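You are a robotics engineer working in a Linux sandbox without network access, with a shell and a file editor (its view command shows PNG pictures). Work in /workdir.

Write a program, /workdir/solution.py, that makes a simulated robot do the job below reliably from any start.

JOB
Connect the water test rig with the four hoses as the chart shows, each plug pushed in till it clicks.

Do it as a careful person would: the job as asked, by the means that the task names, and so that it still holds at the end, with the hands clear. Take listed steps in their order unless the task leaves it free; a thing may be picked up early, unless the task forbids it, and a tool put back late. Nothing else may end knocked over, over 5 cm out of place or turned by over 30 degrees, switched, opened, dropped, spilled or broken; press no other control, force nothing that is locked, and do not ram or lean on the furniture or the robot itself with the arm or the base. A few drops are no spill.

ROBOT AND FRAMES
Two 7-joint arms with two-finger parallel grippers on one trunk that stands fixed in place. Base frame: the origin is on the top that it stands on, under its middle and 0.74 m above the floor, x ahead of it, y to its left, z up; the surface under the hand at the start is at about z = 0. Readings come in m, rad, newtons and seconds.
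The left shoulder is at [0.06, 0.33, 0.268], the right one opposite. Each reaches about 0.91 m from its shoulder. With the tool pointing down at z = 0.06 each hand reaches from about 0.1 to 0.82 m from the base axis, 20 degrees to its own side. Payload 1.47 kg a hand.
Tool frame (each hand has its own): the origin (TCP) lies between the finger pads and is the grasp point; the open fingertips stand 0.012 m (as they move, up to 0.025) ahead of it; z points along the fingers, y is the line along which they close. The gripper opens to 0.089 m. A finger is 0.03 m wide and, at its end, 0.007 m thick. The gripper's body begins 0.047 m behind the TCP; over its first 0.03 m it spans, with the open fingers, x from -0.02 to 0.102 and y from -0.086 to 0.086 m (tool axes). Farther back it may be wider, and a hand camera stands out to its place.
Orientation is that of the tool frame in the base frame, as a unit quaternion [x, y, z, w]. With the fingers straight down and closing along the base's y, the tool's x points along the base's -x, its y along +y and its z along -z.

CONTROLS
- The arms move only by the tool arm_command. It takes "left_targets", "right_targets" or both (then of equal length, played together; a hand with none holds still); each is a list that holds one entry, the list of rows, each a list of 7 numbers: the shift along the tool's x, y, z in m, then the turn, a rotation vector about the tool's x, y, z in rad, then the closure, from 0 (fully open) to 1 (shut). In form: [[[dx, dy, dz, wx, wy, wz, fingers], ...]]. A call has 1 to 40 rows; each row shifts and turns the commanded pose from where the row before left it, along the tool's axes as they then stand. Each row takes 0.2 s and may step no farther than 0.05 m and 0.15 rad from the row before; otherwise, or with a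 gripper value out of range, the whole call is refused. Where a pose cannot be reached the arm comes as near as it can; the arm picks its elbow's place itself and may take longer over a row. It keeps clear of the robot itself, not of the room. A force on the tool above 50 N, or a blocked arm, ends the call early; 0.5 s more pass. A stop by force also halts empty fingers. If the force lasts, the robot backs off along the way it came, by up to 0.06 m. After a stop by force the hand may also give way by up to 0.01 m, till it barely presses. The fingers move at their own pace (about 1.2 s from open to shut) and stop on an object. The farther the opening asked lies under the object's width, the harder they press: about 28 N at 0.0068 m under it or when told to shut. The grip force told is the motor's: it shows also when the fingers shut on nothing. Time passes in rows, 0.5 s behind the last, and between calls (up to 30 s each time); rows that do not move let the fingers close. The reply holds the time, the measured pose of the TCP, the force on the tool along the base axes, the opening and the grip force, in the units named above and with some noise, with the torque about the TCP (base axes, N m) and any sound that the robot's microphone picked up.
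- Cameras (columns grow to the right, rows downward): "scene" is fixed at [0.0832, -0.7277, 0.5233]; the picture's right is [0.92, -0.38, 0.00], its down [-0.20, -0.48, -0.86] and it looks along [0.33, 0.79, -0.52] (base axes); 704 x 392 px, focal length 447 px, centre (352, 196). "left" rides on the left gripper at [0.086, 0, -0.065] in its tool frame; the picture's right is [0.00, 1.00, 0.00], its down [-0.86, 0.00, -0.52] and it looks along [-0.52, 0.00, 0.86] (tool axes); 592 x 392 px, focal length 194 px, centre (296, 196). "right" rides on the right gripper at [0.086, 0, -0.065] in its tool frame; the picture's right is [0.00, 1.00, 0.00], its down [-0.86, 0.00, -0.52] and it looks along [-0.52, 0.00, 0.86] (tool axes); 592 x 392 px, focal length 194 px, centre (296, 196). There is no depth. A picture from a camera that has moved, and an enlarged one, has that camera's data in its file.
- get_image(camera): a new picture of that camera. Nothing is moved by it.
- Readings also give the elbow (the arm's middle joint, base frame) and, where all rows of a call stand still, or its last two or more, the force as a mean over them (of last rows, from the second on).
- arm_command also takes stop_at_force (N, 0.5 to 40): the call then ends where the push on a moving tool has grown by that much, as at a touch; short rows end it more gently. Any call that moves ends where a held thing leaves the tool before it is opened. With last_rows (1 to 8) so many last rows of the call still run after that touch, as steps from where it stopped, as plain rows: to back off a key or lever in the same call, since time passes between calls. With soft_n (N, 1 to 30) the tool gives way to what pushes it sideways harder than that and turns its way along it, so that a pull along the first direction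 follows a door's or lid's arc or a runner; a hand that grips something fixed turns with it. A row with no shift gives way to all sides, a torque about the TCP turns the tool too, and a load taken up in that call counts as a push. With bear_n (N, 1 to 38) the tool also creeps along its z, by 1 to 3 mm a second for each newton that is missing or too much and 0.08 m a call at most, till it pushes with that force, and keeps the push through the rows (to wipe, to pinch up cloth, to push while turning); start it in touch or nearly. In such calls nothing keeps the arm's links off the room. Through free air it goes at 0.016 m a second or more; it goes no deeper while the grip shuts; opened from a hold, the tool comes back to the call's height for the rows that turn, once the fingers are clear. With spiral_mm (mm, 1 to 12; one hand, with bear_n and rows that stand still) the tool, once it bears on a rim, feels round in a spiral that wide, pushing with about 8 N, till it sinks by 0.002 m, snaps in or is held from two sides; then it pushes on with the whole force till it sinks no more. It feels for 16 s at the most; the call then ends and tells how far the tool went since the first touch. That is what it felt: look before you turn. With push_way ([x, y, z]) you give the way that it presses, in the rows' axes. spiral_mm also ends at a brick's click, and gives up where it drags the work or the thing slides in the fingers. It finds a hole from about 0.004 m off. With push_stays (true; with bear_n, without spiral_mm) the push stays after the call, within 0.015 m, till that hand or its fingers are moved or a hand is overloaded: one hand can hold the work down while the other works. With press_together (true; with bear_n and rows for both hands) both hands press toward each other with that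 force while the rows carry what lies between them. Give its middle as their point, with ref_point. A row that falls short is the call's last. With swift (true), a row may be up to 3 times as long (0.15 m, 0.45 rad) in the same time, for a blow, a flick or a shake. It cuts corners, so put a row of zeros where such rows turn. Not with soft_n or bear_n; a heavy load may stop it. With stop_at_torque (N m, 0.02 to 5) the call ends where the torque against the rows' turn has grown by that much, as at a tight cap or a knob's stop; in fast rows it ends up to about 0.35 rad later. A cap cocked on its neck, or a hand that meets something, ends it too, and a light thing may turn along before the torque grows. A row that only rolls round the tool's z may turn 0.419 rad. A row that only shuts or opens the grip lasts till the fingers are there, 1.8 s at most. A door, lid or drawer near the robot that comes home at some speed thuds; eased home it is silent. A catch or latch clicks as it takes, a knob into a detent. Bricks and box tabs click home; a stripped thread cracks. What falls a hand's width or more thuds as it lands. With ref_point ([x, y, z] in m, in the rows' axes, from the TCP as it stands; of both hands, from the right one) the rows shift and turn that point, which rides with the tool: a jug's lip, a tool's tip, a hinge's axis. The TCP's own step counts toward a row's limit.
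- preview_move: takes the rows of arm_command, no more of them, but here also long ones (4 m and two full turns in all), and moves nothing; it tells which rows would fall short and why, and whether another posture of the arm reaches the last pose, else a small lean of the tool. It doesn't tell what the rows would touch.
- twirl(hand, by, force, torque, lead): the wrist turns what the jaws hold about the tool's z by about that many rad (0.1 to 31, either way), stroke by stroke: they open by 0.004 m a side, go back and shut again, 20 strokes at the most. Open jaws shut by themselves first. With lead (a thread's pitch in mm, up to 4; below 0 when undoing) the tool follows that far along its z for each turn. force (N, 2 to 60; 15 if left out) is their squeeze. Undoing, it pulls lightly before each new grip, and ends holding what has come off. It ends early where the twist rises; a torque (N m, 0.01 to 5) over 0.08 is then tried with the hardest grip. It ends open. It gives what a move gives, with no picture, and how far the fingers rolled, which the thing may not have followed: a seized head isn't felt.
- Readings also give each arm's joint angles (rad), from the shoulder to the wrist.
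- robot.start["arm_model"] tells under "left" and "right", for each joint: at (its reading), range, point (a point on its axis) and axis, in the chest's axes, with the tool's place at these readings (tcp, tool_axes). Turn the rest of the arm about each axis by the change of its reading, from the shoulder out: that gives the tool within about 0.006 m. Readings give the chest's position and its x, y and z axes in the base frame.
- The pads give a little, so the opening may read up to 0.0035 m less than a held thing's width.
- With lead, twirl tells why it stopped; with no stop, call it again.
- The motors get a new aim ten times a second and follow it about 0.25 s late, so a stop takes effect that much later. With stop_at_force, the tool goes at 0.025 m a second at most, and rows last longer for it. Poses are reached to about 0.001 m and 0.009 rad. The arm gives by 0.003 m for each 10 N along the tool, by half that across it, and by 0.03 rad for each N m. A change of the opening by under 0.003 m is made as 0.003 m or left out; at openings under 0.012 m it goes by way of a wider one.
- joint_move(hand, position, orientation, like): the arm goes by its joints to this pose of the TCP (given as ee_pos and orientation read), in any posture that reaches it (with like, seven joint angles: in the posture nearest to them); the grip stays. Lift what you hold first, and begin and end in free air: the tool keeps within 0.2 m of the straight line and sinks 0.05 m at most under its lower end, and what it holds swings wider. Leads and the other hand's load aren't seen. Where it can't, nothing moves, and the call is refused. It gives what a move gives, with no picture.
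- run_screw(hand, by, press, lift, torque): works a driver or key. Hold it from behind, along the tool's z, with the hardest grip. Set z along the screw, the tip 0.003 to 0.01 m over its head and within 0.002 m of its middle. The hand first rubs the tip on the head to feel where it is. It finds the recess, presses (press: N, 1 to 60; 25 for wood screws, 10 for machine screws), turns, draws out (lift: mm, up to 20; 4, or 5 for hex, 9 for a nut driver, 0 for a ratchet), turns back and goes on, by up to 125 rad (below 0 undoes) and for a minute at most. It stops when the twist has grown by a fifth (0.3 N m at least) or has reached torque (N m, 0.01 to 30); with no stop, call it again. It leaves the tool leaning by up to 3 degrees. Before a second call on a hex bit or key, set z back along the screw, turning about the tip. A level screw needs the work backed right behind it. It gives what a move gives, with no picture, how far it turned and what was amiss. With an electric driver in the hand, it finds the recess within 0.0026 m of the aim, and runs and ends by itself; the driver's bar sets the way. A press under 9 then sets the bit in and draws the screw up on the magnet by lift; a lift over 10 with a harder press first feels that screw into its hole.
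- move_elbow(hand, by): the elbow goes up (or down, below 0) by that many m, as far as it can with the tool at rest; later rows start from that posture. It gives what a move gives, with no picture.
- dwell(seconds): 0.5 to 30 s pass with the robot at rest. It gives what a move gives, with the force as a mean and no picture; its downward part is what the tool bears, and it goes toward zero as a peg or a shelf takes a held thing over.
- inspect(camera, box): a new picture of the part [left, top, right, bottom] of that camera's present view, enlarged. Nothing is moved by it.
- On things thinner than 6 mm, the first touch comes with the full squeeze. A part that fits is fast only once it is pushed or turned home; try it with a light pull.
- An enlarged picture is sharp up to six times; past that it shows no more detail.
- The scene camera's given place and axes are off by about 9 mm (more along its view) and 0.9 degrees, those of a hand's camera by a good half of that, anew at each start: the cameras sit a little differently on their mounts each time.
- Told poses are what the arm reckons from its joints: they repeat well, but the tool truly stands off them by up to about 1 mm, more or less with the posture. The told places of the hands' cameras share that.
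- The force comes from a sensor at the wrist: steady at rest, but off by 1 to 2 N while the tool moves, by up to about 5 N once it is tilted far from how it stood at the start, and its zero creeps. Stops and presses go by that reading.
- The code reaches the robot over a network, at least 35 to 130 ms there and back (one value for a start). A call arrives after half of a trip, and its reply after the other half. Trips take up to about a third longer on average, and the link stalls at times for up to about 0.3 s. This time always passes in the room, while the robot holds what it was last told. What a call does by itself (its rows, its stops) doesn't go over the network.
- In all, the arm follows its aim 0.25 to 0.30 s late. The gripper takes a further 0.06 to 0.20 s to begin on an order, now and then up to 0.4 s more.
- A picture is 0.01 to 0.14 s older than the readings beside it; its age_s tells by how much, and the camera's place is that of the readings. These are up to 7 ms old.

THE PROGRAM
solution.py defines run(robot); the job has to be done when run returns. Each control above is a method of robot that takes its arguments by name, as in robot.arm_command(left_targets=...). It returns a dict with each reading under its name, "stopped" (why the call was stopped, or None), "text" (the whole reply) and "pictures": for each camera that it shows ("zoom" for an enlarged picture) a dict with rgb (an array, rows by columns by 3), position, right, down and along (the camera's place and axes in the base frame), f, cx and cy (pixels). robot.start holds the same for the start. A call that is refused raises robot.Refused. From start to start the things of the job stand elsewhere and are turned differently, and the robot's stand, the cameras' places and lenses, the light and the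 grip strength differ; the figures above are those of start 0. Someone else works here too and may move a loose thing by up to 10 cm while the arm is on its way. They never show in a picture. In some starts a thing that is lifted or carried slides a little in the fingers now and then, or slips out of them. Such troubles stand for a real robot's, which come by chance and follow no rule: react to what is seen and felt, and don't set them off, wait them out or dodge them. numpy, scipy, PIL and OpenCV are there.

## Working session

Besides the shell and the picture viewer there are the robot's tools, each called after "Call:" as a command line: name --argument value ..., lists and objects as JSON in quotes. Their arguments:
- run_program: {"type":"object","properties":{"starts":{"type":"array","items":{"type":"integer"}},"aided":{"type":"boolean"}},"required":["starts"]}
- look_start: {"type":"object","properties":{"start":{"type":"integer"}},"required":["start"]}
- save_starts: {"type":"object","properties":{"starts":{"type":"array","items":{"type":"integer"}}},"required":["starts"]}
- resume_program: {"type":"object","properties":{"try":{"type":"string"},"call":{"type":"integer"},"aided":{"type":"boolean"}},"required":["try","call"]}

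Start 0 reads:
clock: 0.0
left_ee_pos: [0.4062, 0.222, 0.3099]
left_orientation: [0.0, 1.0, 0.002, 0.001]
left_contact_force: [0.0, 0.0, 0.0]
left_moment: [0.0, 0.0, 0.0]
left_finger_gap: 0.0888
left_gripper_force: 0.0
left_joint angles: [1.445, -0.686, -0.84, 2.164, -0.496, 1.489, -2.363]
left_elbow: [0.0788, 0.492, 0.5169]
right_ee_pos: [0.3733, -0.1181, 0.3867]
right_orientation: [-0.001, 1.0, 0.001, 0.0]
right_contact_force: [0.0, 0.0, 0.0]
right_moment: [0.0, 0.0, 0.0]
right_finger_gap: 0.0888
right_gripper_force: 0.1
right_joint angles: [0.955, -0.335, -0.286, 1.908, -0.093, 1.555, -2.457]
right_elbow: [0.044, -0.3781, 0.561]
chest position: [-0.0, -0.0001, 0.268]
chest axes: [[1.0, 0.0, 0.0], [0.0, 1.0, 0.0], [0.0, 0.0, 1.0]]
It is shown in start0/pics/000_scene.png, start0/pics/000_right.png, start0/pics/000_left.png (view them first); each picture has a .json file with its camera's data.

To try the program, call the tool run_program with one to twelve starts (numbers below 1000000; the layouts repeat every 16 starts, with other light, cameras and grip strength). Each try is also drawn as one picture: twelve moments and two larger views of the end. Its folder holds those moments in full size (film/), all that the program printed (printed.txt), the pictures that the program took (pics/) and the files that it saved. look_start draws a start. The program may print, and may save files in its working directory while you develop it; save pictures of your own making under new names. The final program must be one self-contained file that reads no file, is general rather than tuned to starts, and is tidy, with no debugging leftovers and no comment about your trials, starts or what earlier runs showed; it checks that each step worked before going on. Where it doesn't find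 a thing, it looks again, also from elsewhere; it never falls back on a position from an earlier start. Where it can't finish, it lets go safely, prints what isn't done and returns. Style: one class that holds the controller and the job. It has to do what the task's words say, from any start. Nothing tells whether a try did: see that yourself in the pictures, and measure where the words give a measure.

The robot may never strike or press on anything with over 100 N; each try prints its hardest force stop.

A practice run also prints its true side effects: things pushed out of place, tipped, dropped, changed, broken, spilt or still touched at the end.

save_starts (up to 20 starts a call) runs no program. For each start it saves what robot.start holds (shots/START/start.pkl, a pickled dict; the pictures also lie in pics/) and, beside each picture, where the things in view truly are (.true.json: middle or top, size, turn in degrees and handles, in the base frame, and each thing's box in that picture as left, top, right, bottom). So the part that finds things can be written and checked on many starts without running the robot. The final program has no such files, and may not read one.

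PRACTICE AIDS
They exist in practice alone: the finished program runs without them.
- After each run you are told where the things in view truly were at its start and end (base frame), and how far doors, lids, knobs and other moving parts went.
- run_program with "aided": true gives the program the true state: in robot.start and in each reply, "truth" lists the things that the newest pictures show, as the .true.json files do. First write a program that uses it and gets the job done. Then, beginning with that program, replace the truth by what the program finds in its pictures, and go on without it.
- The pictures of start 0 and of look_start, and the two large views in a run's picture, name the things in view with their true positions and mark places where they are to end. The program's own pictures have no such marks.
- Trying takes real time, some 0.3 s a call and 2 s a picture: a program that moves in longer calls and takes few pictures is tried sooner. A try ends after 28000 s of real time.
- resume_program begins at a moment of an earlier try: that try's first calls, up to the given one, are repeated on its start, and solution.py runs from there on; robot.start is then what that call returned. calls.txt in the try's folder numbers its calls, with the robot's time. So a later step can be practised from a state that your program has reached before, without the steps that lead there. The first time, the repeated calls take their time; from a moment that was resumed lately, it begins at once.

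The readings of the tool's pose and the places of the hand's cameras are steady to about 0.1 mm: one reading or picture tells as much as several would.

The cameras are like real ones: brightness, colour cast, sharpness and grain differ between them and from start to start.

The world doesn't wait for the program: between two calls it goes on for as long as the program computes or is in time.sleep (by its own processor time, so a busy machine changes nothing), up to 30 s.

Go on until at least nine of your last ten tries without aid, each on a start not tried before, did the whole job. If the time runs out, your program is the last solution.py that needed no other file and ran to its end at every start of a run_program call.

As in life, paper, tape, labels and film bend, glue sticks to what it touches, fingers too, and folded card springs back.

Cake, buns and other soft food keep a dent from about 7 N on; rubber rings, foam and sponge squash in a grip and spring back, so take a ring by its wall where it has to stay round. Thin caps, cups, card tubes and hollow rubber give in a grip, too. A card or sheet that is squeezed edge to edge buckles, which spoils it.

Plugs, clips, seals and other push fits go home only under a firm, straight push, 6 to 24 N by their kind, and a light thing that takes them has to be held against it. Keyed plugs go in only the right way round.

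```bash
cd /workdir && ls -laR . | head -50 && cat start0/pics/*.json; nproc; free -g; python3 -c "import cv2, scipy, numpy; print(cv2.__version__, scipy.__version__, numpy.__version__)"
```

```text
.:
total 16
drwxr-xr-x  4 agent agent 4096 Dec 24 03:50 .
drwxr-xr-x 22 root  root  4096 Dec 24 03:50 ..
drwxr-xr-x  2 agent agent 4096 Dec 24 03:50 pics
drwxr-xr-x  3 agent agent 4096 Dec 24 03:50 start0

./pics:
total 8
drwxr-xr-x 2 agent agent 4096 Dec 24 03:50 .
drwxr-xr-x 4 agent agent 4096 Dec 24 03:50 ..

./start0:
total 12
drwxr-xr-x 3 agent agent 4096 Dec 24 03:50 .
drwxr-xr-x 4 agent agent 4096 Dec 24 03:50 ..
drwxr-xr-x 2 agent agent 4096 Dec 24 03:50 pics

./start0/pics:
total 1164
drwxr-xr-x 2 agent agent   4096 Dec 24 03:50 .
drwxr-xr-x 3 agent agent   4096 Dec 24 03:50 ..
-rw-r--r-- 1 agent agent    196 Jan  1  1970 000_left.json
-rw-r--r-- 1 agent agent 347388 Jan  1  1970 000_left.png
-rw-r--r-- 1 agent agent    195 Jan  1  1970 000_right.json
-rw-r--r-- 1 agent agent 354648 Jan  1  1970 000_right.png
-rw-r--r-- 1 agent agent    198 Jan  1  1970 000_scene.json
-rw-r--r-- 1 agent agent 464143 Jan  1  1970 000_scene.png
{"position": [0.3207, 0.2212, 0.3735], "right": [-0.0009, 1.0, 0.0028], "down": [0.8558, -0.0007, 0.5173], "along": [0.5173, 0.0029, -0.8558], "f": 194.2, "cx": 296.0, "cy": 196.0, "age_s": 0.026}{"position": [0.2877, -0.1196, 0.4519], "right": [-0.0016, 1.0, 0.0007], "down": [0.8563, 0.001, 0.5165], "along": [0.5165, 0.0014, -0.8563], "f": 194.2, "cx": 296.0, "cy": 196.0, "age_s": 0.043}{"position": [0.0832, -0.7277, 0.5233], "right": [0.9246, -0.381, 0.0], "down": [-0.1968, -0.4776, -0.8562], "along": [0.3263, 0.7917, -0.5166], "f": 446.8, "cx": 352.0, "cy": 196.0, "age_s": 0.017}2
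               total        used        free      shared  buff/cache   available
Mem:               3           0           3           0           0           3
Swap:              0           0           0
4.12.0 1.16.1 2.3.5
```

View /workdir/start0/pics/000_scene.png

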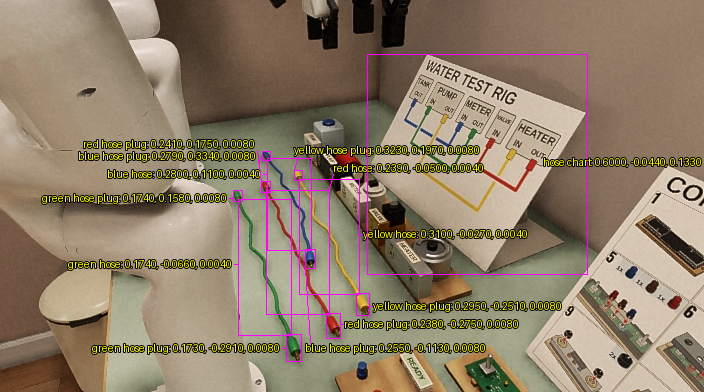

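View /workdir/start0/pics/000_right.png

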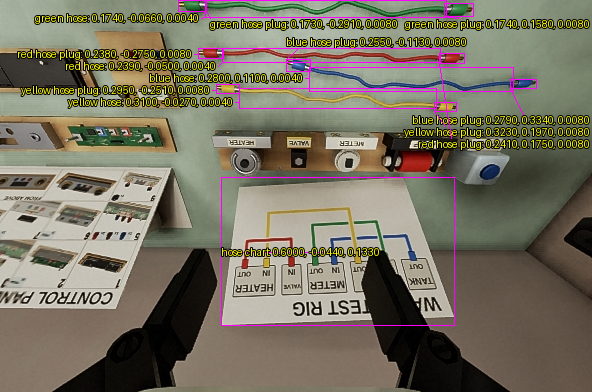

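View /workdir/start0/pics/000_left.png

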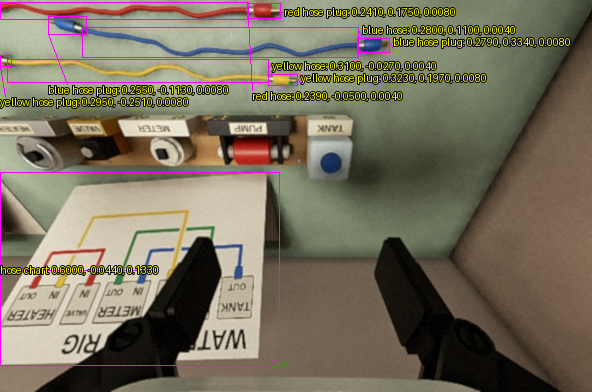

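Call:
save_starts --starts '[0,1,2,3,4,5,6,7,8,9,10,11,12,13,14,15]'

```text
shots/0: start.pkl, pics/000_scene.true.json, pics/000_right.true.json, pics/000_left.true.json
shots/1: start.pkl, pics/000_scene.true.json, pics/000_right.true.json, pics/000_left.true.json
shots/2: start.pkl, pics/000_scene.true.json, pics/000_right.true.json, pics/000_left.true.json
shots/3: start.pkl, pics/000_scene.true.json, pics/000_right.true.json, pics/000_left.true.json
shots/4: start.pkl, pics/000_scene.true.json, pics/000_right.true.json, pics/000_left.true.json
shots/5: start.pkl, pics/000_scene.true.json, pics/000_right.true.json, pics/000_left.true.json
shots/6: start.pkl, pics/000_scene.true.json, pics/000_right.true.json, pics/000_left.true.json
shots/7: start.pkl, pics/000_scene.true.json, pics/000_right.true.json, pics/000_left.true.json
shots/8: start.pkl, pics/000_scene.true.json, pics/000_right.true.json, pics/000_left.true.json
shots/9: start.pkl, pics/000_scene.true.json, pics/000_right.true.json, pics/000_left.true.json
shots/10: start.pkl, pics/000_scene.true.json, pics/000_right.true.json, pics/000_left.true.json
shots/11: start.pkl, pics/000_scene.true.json, pics/000_right.true.json, pics/000_left.true.json
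shots/12: start.pkl, pics/000_scene.true.json, pics/000_right.true.json, pics/000_left.true.json
shots/13: start.pkl, pics/000_scene.true.json, pics/000_right.true.json, pics/000_left.true.json
shots/14: start.pkl, pics/000_scene.true.json, pics/000_right.true.json, pics/000_left.true.json
shots/15: start.pkl, pics/000_scene.true.json, pics/000_right.true.json, pics/000_left.true.json
```

```bash
cd /workdir && ls shots/0 shots/0/pics && cat shots/0/pics/*.true.json && python3 -c "
import pickle
d=pickle.load(open('shots/0/start.pkl','rb'))
for k,v in d.items():
    if k=='pictures':
        for c,p in v.items(): print(c,{a:(b.shape if a=='rgb' else b) for a,b in p.items()})
    else: print(k,v)
"
```

```text
shots/0:
pics
start.pkl

shots/0/pics:
000_left.json
000_left.png
000_left.true.json
000_right.json
000_right.png
000_right.true.json
000_scene.json
000_scene.png
000_scene.true.json
{"time_s": 0.0, "things": [{"name": "blue hose", "centre": [0.28, 0.11, 0.004], "corners": [[0.28, 0.312, 0.008], [0.259, -0.092, 0.008], [0.259, -0.092, 0.008], [0.28, 0.312, 0.008]], "top_z": 0.008, "box": [82, 27, 358, 57]}, {"name": "blue hose plug", "centre": [0.279, 0.334, 0.008], "size": [0.015, 0.015, 0.045], "yaw": -175.0, "tilt": 90, "foot_top_z": [0.0, 0.015], "box": [357, 38, 389, 52]}, {"name": "blue hose plug", "centre": [0.255, -0.113, 0.008], "size": [0.015, 0.015, 0.045], "yaw": -9.0, "tilt": 90, "foot_top_z": [0.0, 0.015], "box": [48, 16, 86, 34]}, {"name": "green hose", "centre": [0.174, -0.066, 0.004], "corners": [[0.174, 0.137, 0.008], [0.174, 0.137, 0.008], [0.173, -0.269, 0.008], [0.173, -0.269, 0.008]], "top_z": 0.008}, {"name": "green hose plug", "centre": [0.174, 0.158, 0.008], "size": [0.015, 0.015, 0.045], "yaw": -179.0, "tilt": 90, "foot_top_z": [0.0, 0.015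]}, {"name": "green hose plug", "centre": [0.173, -0.291, 0.008], "size": [0.015, 0.015, 0.045], "yaw": 179.0, "tilt": 90, "foot_top_z": [0.0, 0.015]}, {"name": "yellow hose", "centre": [0.31, -0.027, 0.004], "corners": [[0.322, 0.176, 0.008], [0.297, -0.23, 0.008], [0.297, -0.23, 0.008], [0.322, 0.176, 0.008]], "top_z": 0.008, "box": [7, 59, 268, 82]}, {"name": "yellow hose plug", "centre": [0.323, 0.197, 0.008], "size": [0.015, 0.015, 0.045], "yaw": 180.0, "tilt": 90, "foot_top_z": [0.0, 0.015], "box": [268, 74, 297, 85]}, {"name": "yellow hose plug", "centre": [0.295, -0.251, 0.008], "size": [0.015, 0.015, 0.045], "yaw": 10.0, "tilt": 90, "foot_top_z": [0.0, 0.015], "box": [0, 55, 11, 66]}, {"name": "red hose", "centre": [0.239, -0.05, 0.004], "corners": [[0.241, 0.153, 0.008], [0.241, 0.153, 0.008], [0.238, -0.253, 0.008], [0.238, -0.253, 0.008]], "top_z": 0.008, "box": [0, 2, 248, 19]}, {"name": "red hose plug", "centre": [0.241, 0.175, 0.008], "size": [0.015, 0.015, 0.045], "yaw": -8.0, "tilt": 90, "foot_top_z": [0.0, 0.015], "box": [247, 3, 280, 18]}, {"name": "red hose plug", "centre": [0.238, -0.275, 0.008], "size": [0.015, 0.015, 0.045], "yaw": 13.0, "tilt": 90, "foot_top_z": [0.0, 0.015]}, {"name": "hose chart", "centre": [0.6, -0.044, 0.133], "size": [0.42, 0.193, 0.265], "yaw": -85.0, "tilt": 0, "foot_top_z": [0.0, 0.265], "box": [0, 172, 279, 365]}]}{"time_s": 0.0, "things": [{"name": "blue hose", "centre": [0.28, 0.11, 0.004], "corners": [[0.28, 0.312, 0.008], [0.259, -0.092, 0.008], [0.259, -0.092, 0.008], [0.28, 0.312, 0.008]], "top_z": 0.008, "box": [309, 67, 513, 91]}, {"name": "blue hose plug", "centre": [0.279, 0.334, 0.008], "size": [0.015, 0.015, 0.045], "yaw": -175.0, "tilt": 90, "foot_top_z": [0.0, 0.015], "box": [510, 79, 536, 88]}, {"name": "blue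 hose plug", "centre": [0.255, -0.113, 0.008], "size": [0.015, 0.015, 0.045], "yaw": -9.0, "tilt": 90, "foot_top_z": [0.0, 0.015], "box": [286, 59, 310, 71]}, {"name": "green hose", "centre": [0.174, -0.066, 0.004], "corners": [[0.174, 0.137, 0.008], [0.174, 0.137, 0.008], [0.173, -0.269, 0.008], [0.173, -0.269, 0.008]], "top_z": 0.008, "box": [205, 0, 446, 17]}, {"name": "green hose plug", "centre": [0.174, 0.158, 0.008], "size": [0.015, 0.015, 0.045], "yaw": -179.0, "tilt": 90, "foot_top_z": [0.0, 0.015], "box": [444, 3, 473, 16]}, {"name": "green hose plug", "centre": [0.173, -0.291, 0.008], "size": [0.015, 0.015, 0.045], "yaw": 179.0, "tilt": 90, "foot_top_z": [0.0, 0.015], "box": [178, 0, 206, 11]}, {"name": "yellow hose", "centre": [0.31, -0.027, 0.004], "corners": [[0.322, 0.176, 0.008], [0.297, -0.23, 0.008], [0.297, -0.23, 0.008], [0.322, 0.176, 0.008]], "top_z": 0.008, "box": [239, 88, 436, 108]}, {"name": "yellow hose plug", "centre": [0.323, 0.197, 0.008], "size": [0.015, 0.015, 0.045], "yaw": 180.0, "tilt": 90, "foot_top_z": [0.0, 0.015], "box": [434, 102, 456, 111]}, {"name": "yellow hose plug", "centre": [0.295, -0.251, 0.008], "size": [0.015, 0.015, 0.045], "yaw": 10.0, "tilt": 90, "foot_top_z": [0.0, 0.015], "box": [216, 84, 239, 93]}, {"name": "red hose", "centre": [0.239, -0.05, 0.004], "corners": [[0.241, 0.153, 0.008], [0.241, 0.153, 0.008], [0.238, -0.253, 0.008], [0.238, -0.253, 0.008]], "top_z": 0.008, "box": [222, 48, 440, 62]}, {"name": "red hose plug", "centre": [0.241, 0.175, 0.008], "size": [0.015, 0.015, 0.045], "yaw": -8.0, "tilt": 90, "foot_top_z": [0.0, 0.015], "box": [439, 53, 464, 63]}, {"name": "red hose plug", "centre": [0.238, -0.275, 0.008], "size": [0.015, 0.015, 0.045], "yaw": 13.0, "tilt": 90, "foot_top_z": [0.0, 0.015], "box": [198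, 48, 223, 58]}, {"name": "hose chart", "centre": [0.6, -0.044, 0.133], "size": [0.42, 0.193, 0.265], "yaw": -85.0, "tilt": 0, "foot_top_z": [0.0, 0.265], "box": [221, 177, 454, 325]}]}{"time_s": 0.0, "things": [{"name": "blue hose", "centre": [0.28, 0.11, 0.004], "corners": [[0.28, 0.312, 0.008], [0.259, -0.092, 0.008], [0.259, -0.092, 0.008], [0.28, 0.312, 0.008]], "top_z": 0.008, "box": [267, 158, 311, 250]}, {"name": "blue hose plug", "centre": [0.279, 0.334, 0.008], "size": [0.015, 0.015, 0.045], "yaw": -175.0, "tilt": 90, "foot_top_z": [0.0, 0.015], "box": [262, 151, 270, 160]}, {"name": "blue hose plug", "centre": [0.255, -0.113, 0.008], "size": [0.015, 0.015, 0.045], "yaw": -9.0, "tilt": 90, "foot_top_z": [0.0, 0.015], "box": [305, 249, 315, 268]}, {"name": "green hose", "centre": [0.174, -0.066, 0.004], "corners": [[0.174, 0.137, 0.008], [0.174, 0.137, 0.008], [0.173, -0.269, 0.008], [0.173, -0.269, 0.008]], "top_z": 0.008, "box": [238, 199, 291, 335]}, {"name": "green hose plug", "centre": [0.174, 0.158, 0.008], "size": [0.015, 0.015, 0.045], "yaw": -179.0, "tilt": 90, "foot_top_z": [0.0, 0.015], "box": [233, 190, 242, 201]}, {"name": "green hose plug", "centre": [0.173, -0.291, 0.008], "size": [0.015, 0.015, 0.045], "yaw": 179.0, "tilt": 90, "foot_top_z": [0.0, 0.015], "box": [286, 334, 301, 361]}, {"name": "yellow hose", "centre": [0.31, -0.027, 0.004], "corners": [[0.322, 0.176, 0.008], [0.297, -0.23, 0.008], [0.297, -0.23, 0.008], [0.322, 0.176, 0.008]], "top_z": 0.008, "box": [299, 179, 359, 294]}, {"name": "yellow hose plug", "centre": [0.323, 0.197, 0.008], "size": [0.015, 0.015, 0.045], "yaw": 180.0, "tilt": 90, "foot_top_z": [0.0, 0.015], "box": [294, 170, 302, 180]}, {"name": "yellow hose plug", "centre": [0.295, -0.251, 0.008], "size": [0.015, 0.015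, 0.045], "yaw": 10.0, "tilt": 90, "foot_top_z": [0.0, 0.015], "box": [356, 293, 369, 315]}, {"name": "red hose", "centre": [0.239, -0.05, 0.004], "corners": [[0.241, 0.153, 0.008], [0.241, 0.153, 0.008], [0.238, -0.253, 0.008], [0.238, -0.253, 0.008]], "top_z": 0.008, "box": [266, 190, 329, 314]}, {"name": "red hose plug", "centre": [0.241, 0.175, 0.008], "size": [0.015, 0.015, 0.045], "yaw": -8.0, "tilt": 90, "foot_top_z": [0.0, 0.015], "box": [261, 181, 270, 192]}, {"name": "red hose plug", "centre": [0.238, -0.275, 0.008], "size": [0.015, 0.015, 0.045], "yaw": 13.0, "tilt": 90, "foot_top_z": [0.0, 0.015], "box": [326, 313, 340, 338]}, {"name": "hose chart", "centre": [0.6, -0.044, 0.133], "size": [0.42, 0.193, 0.265], "yaw": -85.0, "tilt": 0, "foot_top_z": [0.0, 0.265], "box": [367, 54, 587, 274]}]}stopped None
text clock: 0.0
left_ee_pos: [0.4062, 0.222, 0.3099]
left_orientation: [0.0, 1.0, 0.002, 0.001]
left_contact_force: [0.0, 0.0, 0.0]
left_moment: [0.0, 0.0, 0.0]
left_finger_gap: 0.0888
left_gripper_force: 0.0
left_joint angles: [1.445, -0.686, -0.84, 2.164, -0.496, 1.489, -2.363]
left_elbow: [0.0788, 0.492, 0.5169]
right_ee_pos: [0.3733, -0.1181, 0.3867]
right_orientation: [-0.001, 1.0, 0.001, 0.0]
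right_contact_force: [0.0, 0.0, 0.0]
right_moment: [0.0, 0.0, 0.0]
right_finger_gap: 0.0888
right_gripper_force: 0.1
right_joint angles: [0.955, -0.335, -0.286, 1.908, -0.093, 1.555, -2.457]
right_elbow: [0.044, -0.3781, 0.561]
chest position: [-0.0, -0.0001, 0.268]
chest axes: [[1.0, 0.0, 0.0], [0.0, 1.0, 0.0], [0.0, 0.0, 1.0]]
clock 0.0
left_ee_pos [0.4062, 0.222, 0.3099]
left_orientation [0.0, 1.0, 0.002, 0.001]
left_contact_force [0.0, 0.0, 0.0]
left_moment [0.0, 0.0, 0.0]
left_finger_gap 0.0888
left_gripper_force 0.0
left_joint angles [1.445, -0.686, -0.84, 2.164, -0.496, 1.489, -2.363]
left_elbow [0.0788, 0.492, 0.5169]
right_ee_pos [0.3733, -0.1181, 0.3867]
right_orientation [-0.001, 1.0, 0.001, 0.0]
right_contact_force [0.0, 0.0, 0.0]
right_moment [0.0, 0.0, 0.0]
right_finger_gap 0.0888
right_gripper_force 0.1
right_joint angles [0.955, -0.335, -0.286, 1.908, -0.093, 1.555, -2.457]
right_elbow [0.044, -0.3781, 0.561]
chest position [-0.0, -0.0001, 0.268]
chest axes [[1.0, 0.0, 0.0], [0.0, 1.0, 0.0], [0.0, 0.0, 1.0]]
scene {'position': array([ 0.0832, -0.7277,  0.5233]), 'right': array([ 0.9246, -0.381 ,  0.    ]), 'down': array([-0.1968, -0.4776, -0.8562]), 'along': array([ 0.3263,  0.7917, -0.5166]), 'f': 446.8, 'cx': 352.0, 'cy': 196.0, 'age_s': 0.017, 'rgb': (392, 704, 3)}
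right {'position': array([ 0.2877, -0.1196,  0.4519]), 'right': array([-1.6e-03,  1.0e+00,  7.0e-04]), 'down': array([0.8563, 0.001 , 0.5165]), 'along': array([ 0.5165,  0.0014, -0.8563]), 'f': 194.2, 'cx': 296.0, 'cy': 196.0, 'age_s': 0.043, 'rgb': (392, 592, 3)}
left {'position': array([0.3207, 0.2212, 0.3735]), 'right': array([-9.0e-04,  1.0e+00,  2.8e-03]), 'down': array([ 8.558e-01, -7.000e-04,  5.173e-01]), 'along': array([ 0.5173,  0.0029, -0.8558]), 'f': 194.2, 'cx': 296.0, 'cy': 196.0, 'age_s': 0.026, 'rgb': (392, 592, 3)}
arm_model {'left': {'at': [1.44478, -0.68539, -0.8395, 2.16491, -0.49532, 1.48877, -2.36335], 'range': [[-3.05433, 3.05433], [-2.02458, 2.05949], [-3.05433, 3.05433], [-0.05236, 3.15905], [-3.05433, 3.05433], [-1.65806, 3.10669], [-3.05433, 3.05433]], 'point': [[0.06, 0.33, 0.0], [0.06, 0.33, 0.0], [0.0367, 0.514, 0.2269], [0.0789, 0.492, 0.2491], [0.3519, 0.2747, 0.2887], [0.3519, 0.2747, 0.2887], [0.4061, 0.2216, 0.1916]], 'axis': [[0.0, 0.0, -1.0], [0.9921, 0.1256, 0.0], [0.0795, -0.628, -0.7742], [0.5902, 0.6555, -0.4711], [-0.7102, 0.6991, 0.083], [0.7017, 0.7125, 0.0029], [-0.0012, -0.0028, 1.0]], 'slides': [False, False, False, False, False, False, False], 'tcp': [0.4063, 0.222, 0.0418], 'tool_axes': [[-1.0, -0.0005, -0.0012], [-0.0005, 1.0, 0.0028], [0.0012, 0.0028, -1.0]]}, 'right': {'at': [0.95487, -0.33441, -0.28623, 1.90747, -0.09198, 1.55526, -2.4576], 'range': [[-3.05433, 3.05433], [-2.02458, 2.05949], [-3.05433, 3.05433], [-0.05236, 3.15905], [-3.05433, 3.05433], [-1.65806, 3.10669], [-3.05433, 3.05433]], 'point': [[0.06, -0.33, 0.0], [0.06, -0.33, 0.0], [0.0044, -0.4085, 0.2768], [0.044, -0.3782, 0.2933], [0.3147, -0.1664, 0.3654], [0.3147, -0.1664, 0.3654], [0.3735, -0.1182, 0.2685]], 'axis': [[0.0, 0.0, 1.0], [-0.8162, 0.5777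, 0.0], [-0.1896, -0.2679, 0.9446], [-0.6289, 0.7719, 0.0927], [0.7743, 0.6326, -0.0148], [-0.6327, 0.7744, 0.0008], [0.0001, 0.0011, -1.0]], 'slides': [False, False, False, False, False, False, False], 'tcp': [0.3735, -0.1181, 0.1187], 'tool_axes': [[-1.0, -0.0009, -0.0001], [-0.0009, 1.0, 0.0011], [0.0001, 0.0011, -1.0]]}}
```

```bash
cd /workdir && mkdir -p v && python3 -c "
import pickle,numpy as np,cv2
for cam in ['scene','right','left']:
  for j in range(2):
    ims=[pickle.load(open(f'shots/{i}/start.pkl','rb'))['pictures'][cam]['rgb'].copy() for i in range(j*8,j*8+8)]
    for i,m in enumerate(ims): cv2.putText(m,str(j*8+i),(5,380),0,1,(255,255,0),2)
    ims.append(ims[0]*0)
    g=np.vstack([np.hstack(ims[i*3:i*3+3]) for i in range(3)])
    cv2.imwrite(f'v/{cam}{j}.png',g[...,::-1])
"
```

```text
(no output)
```

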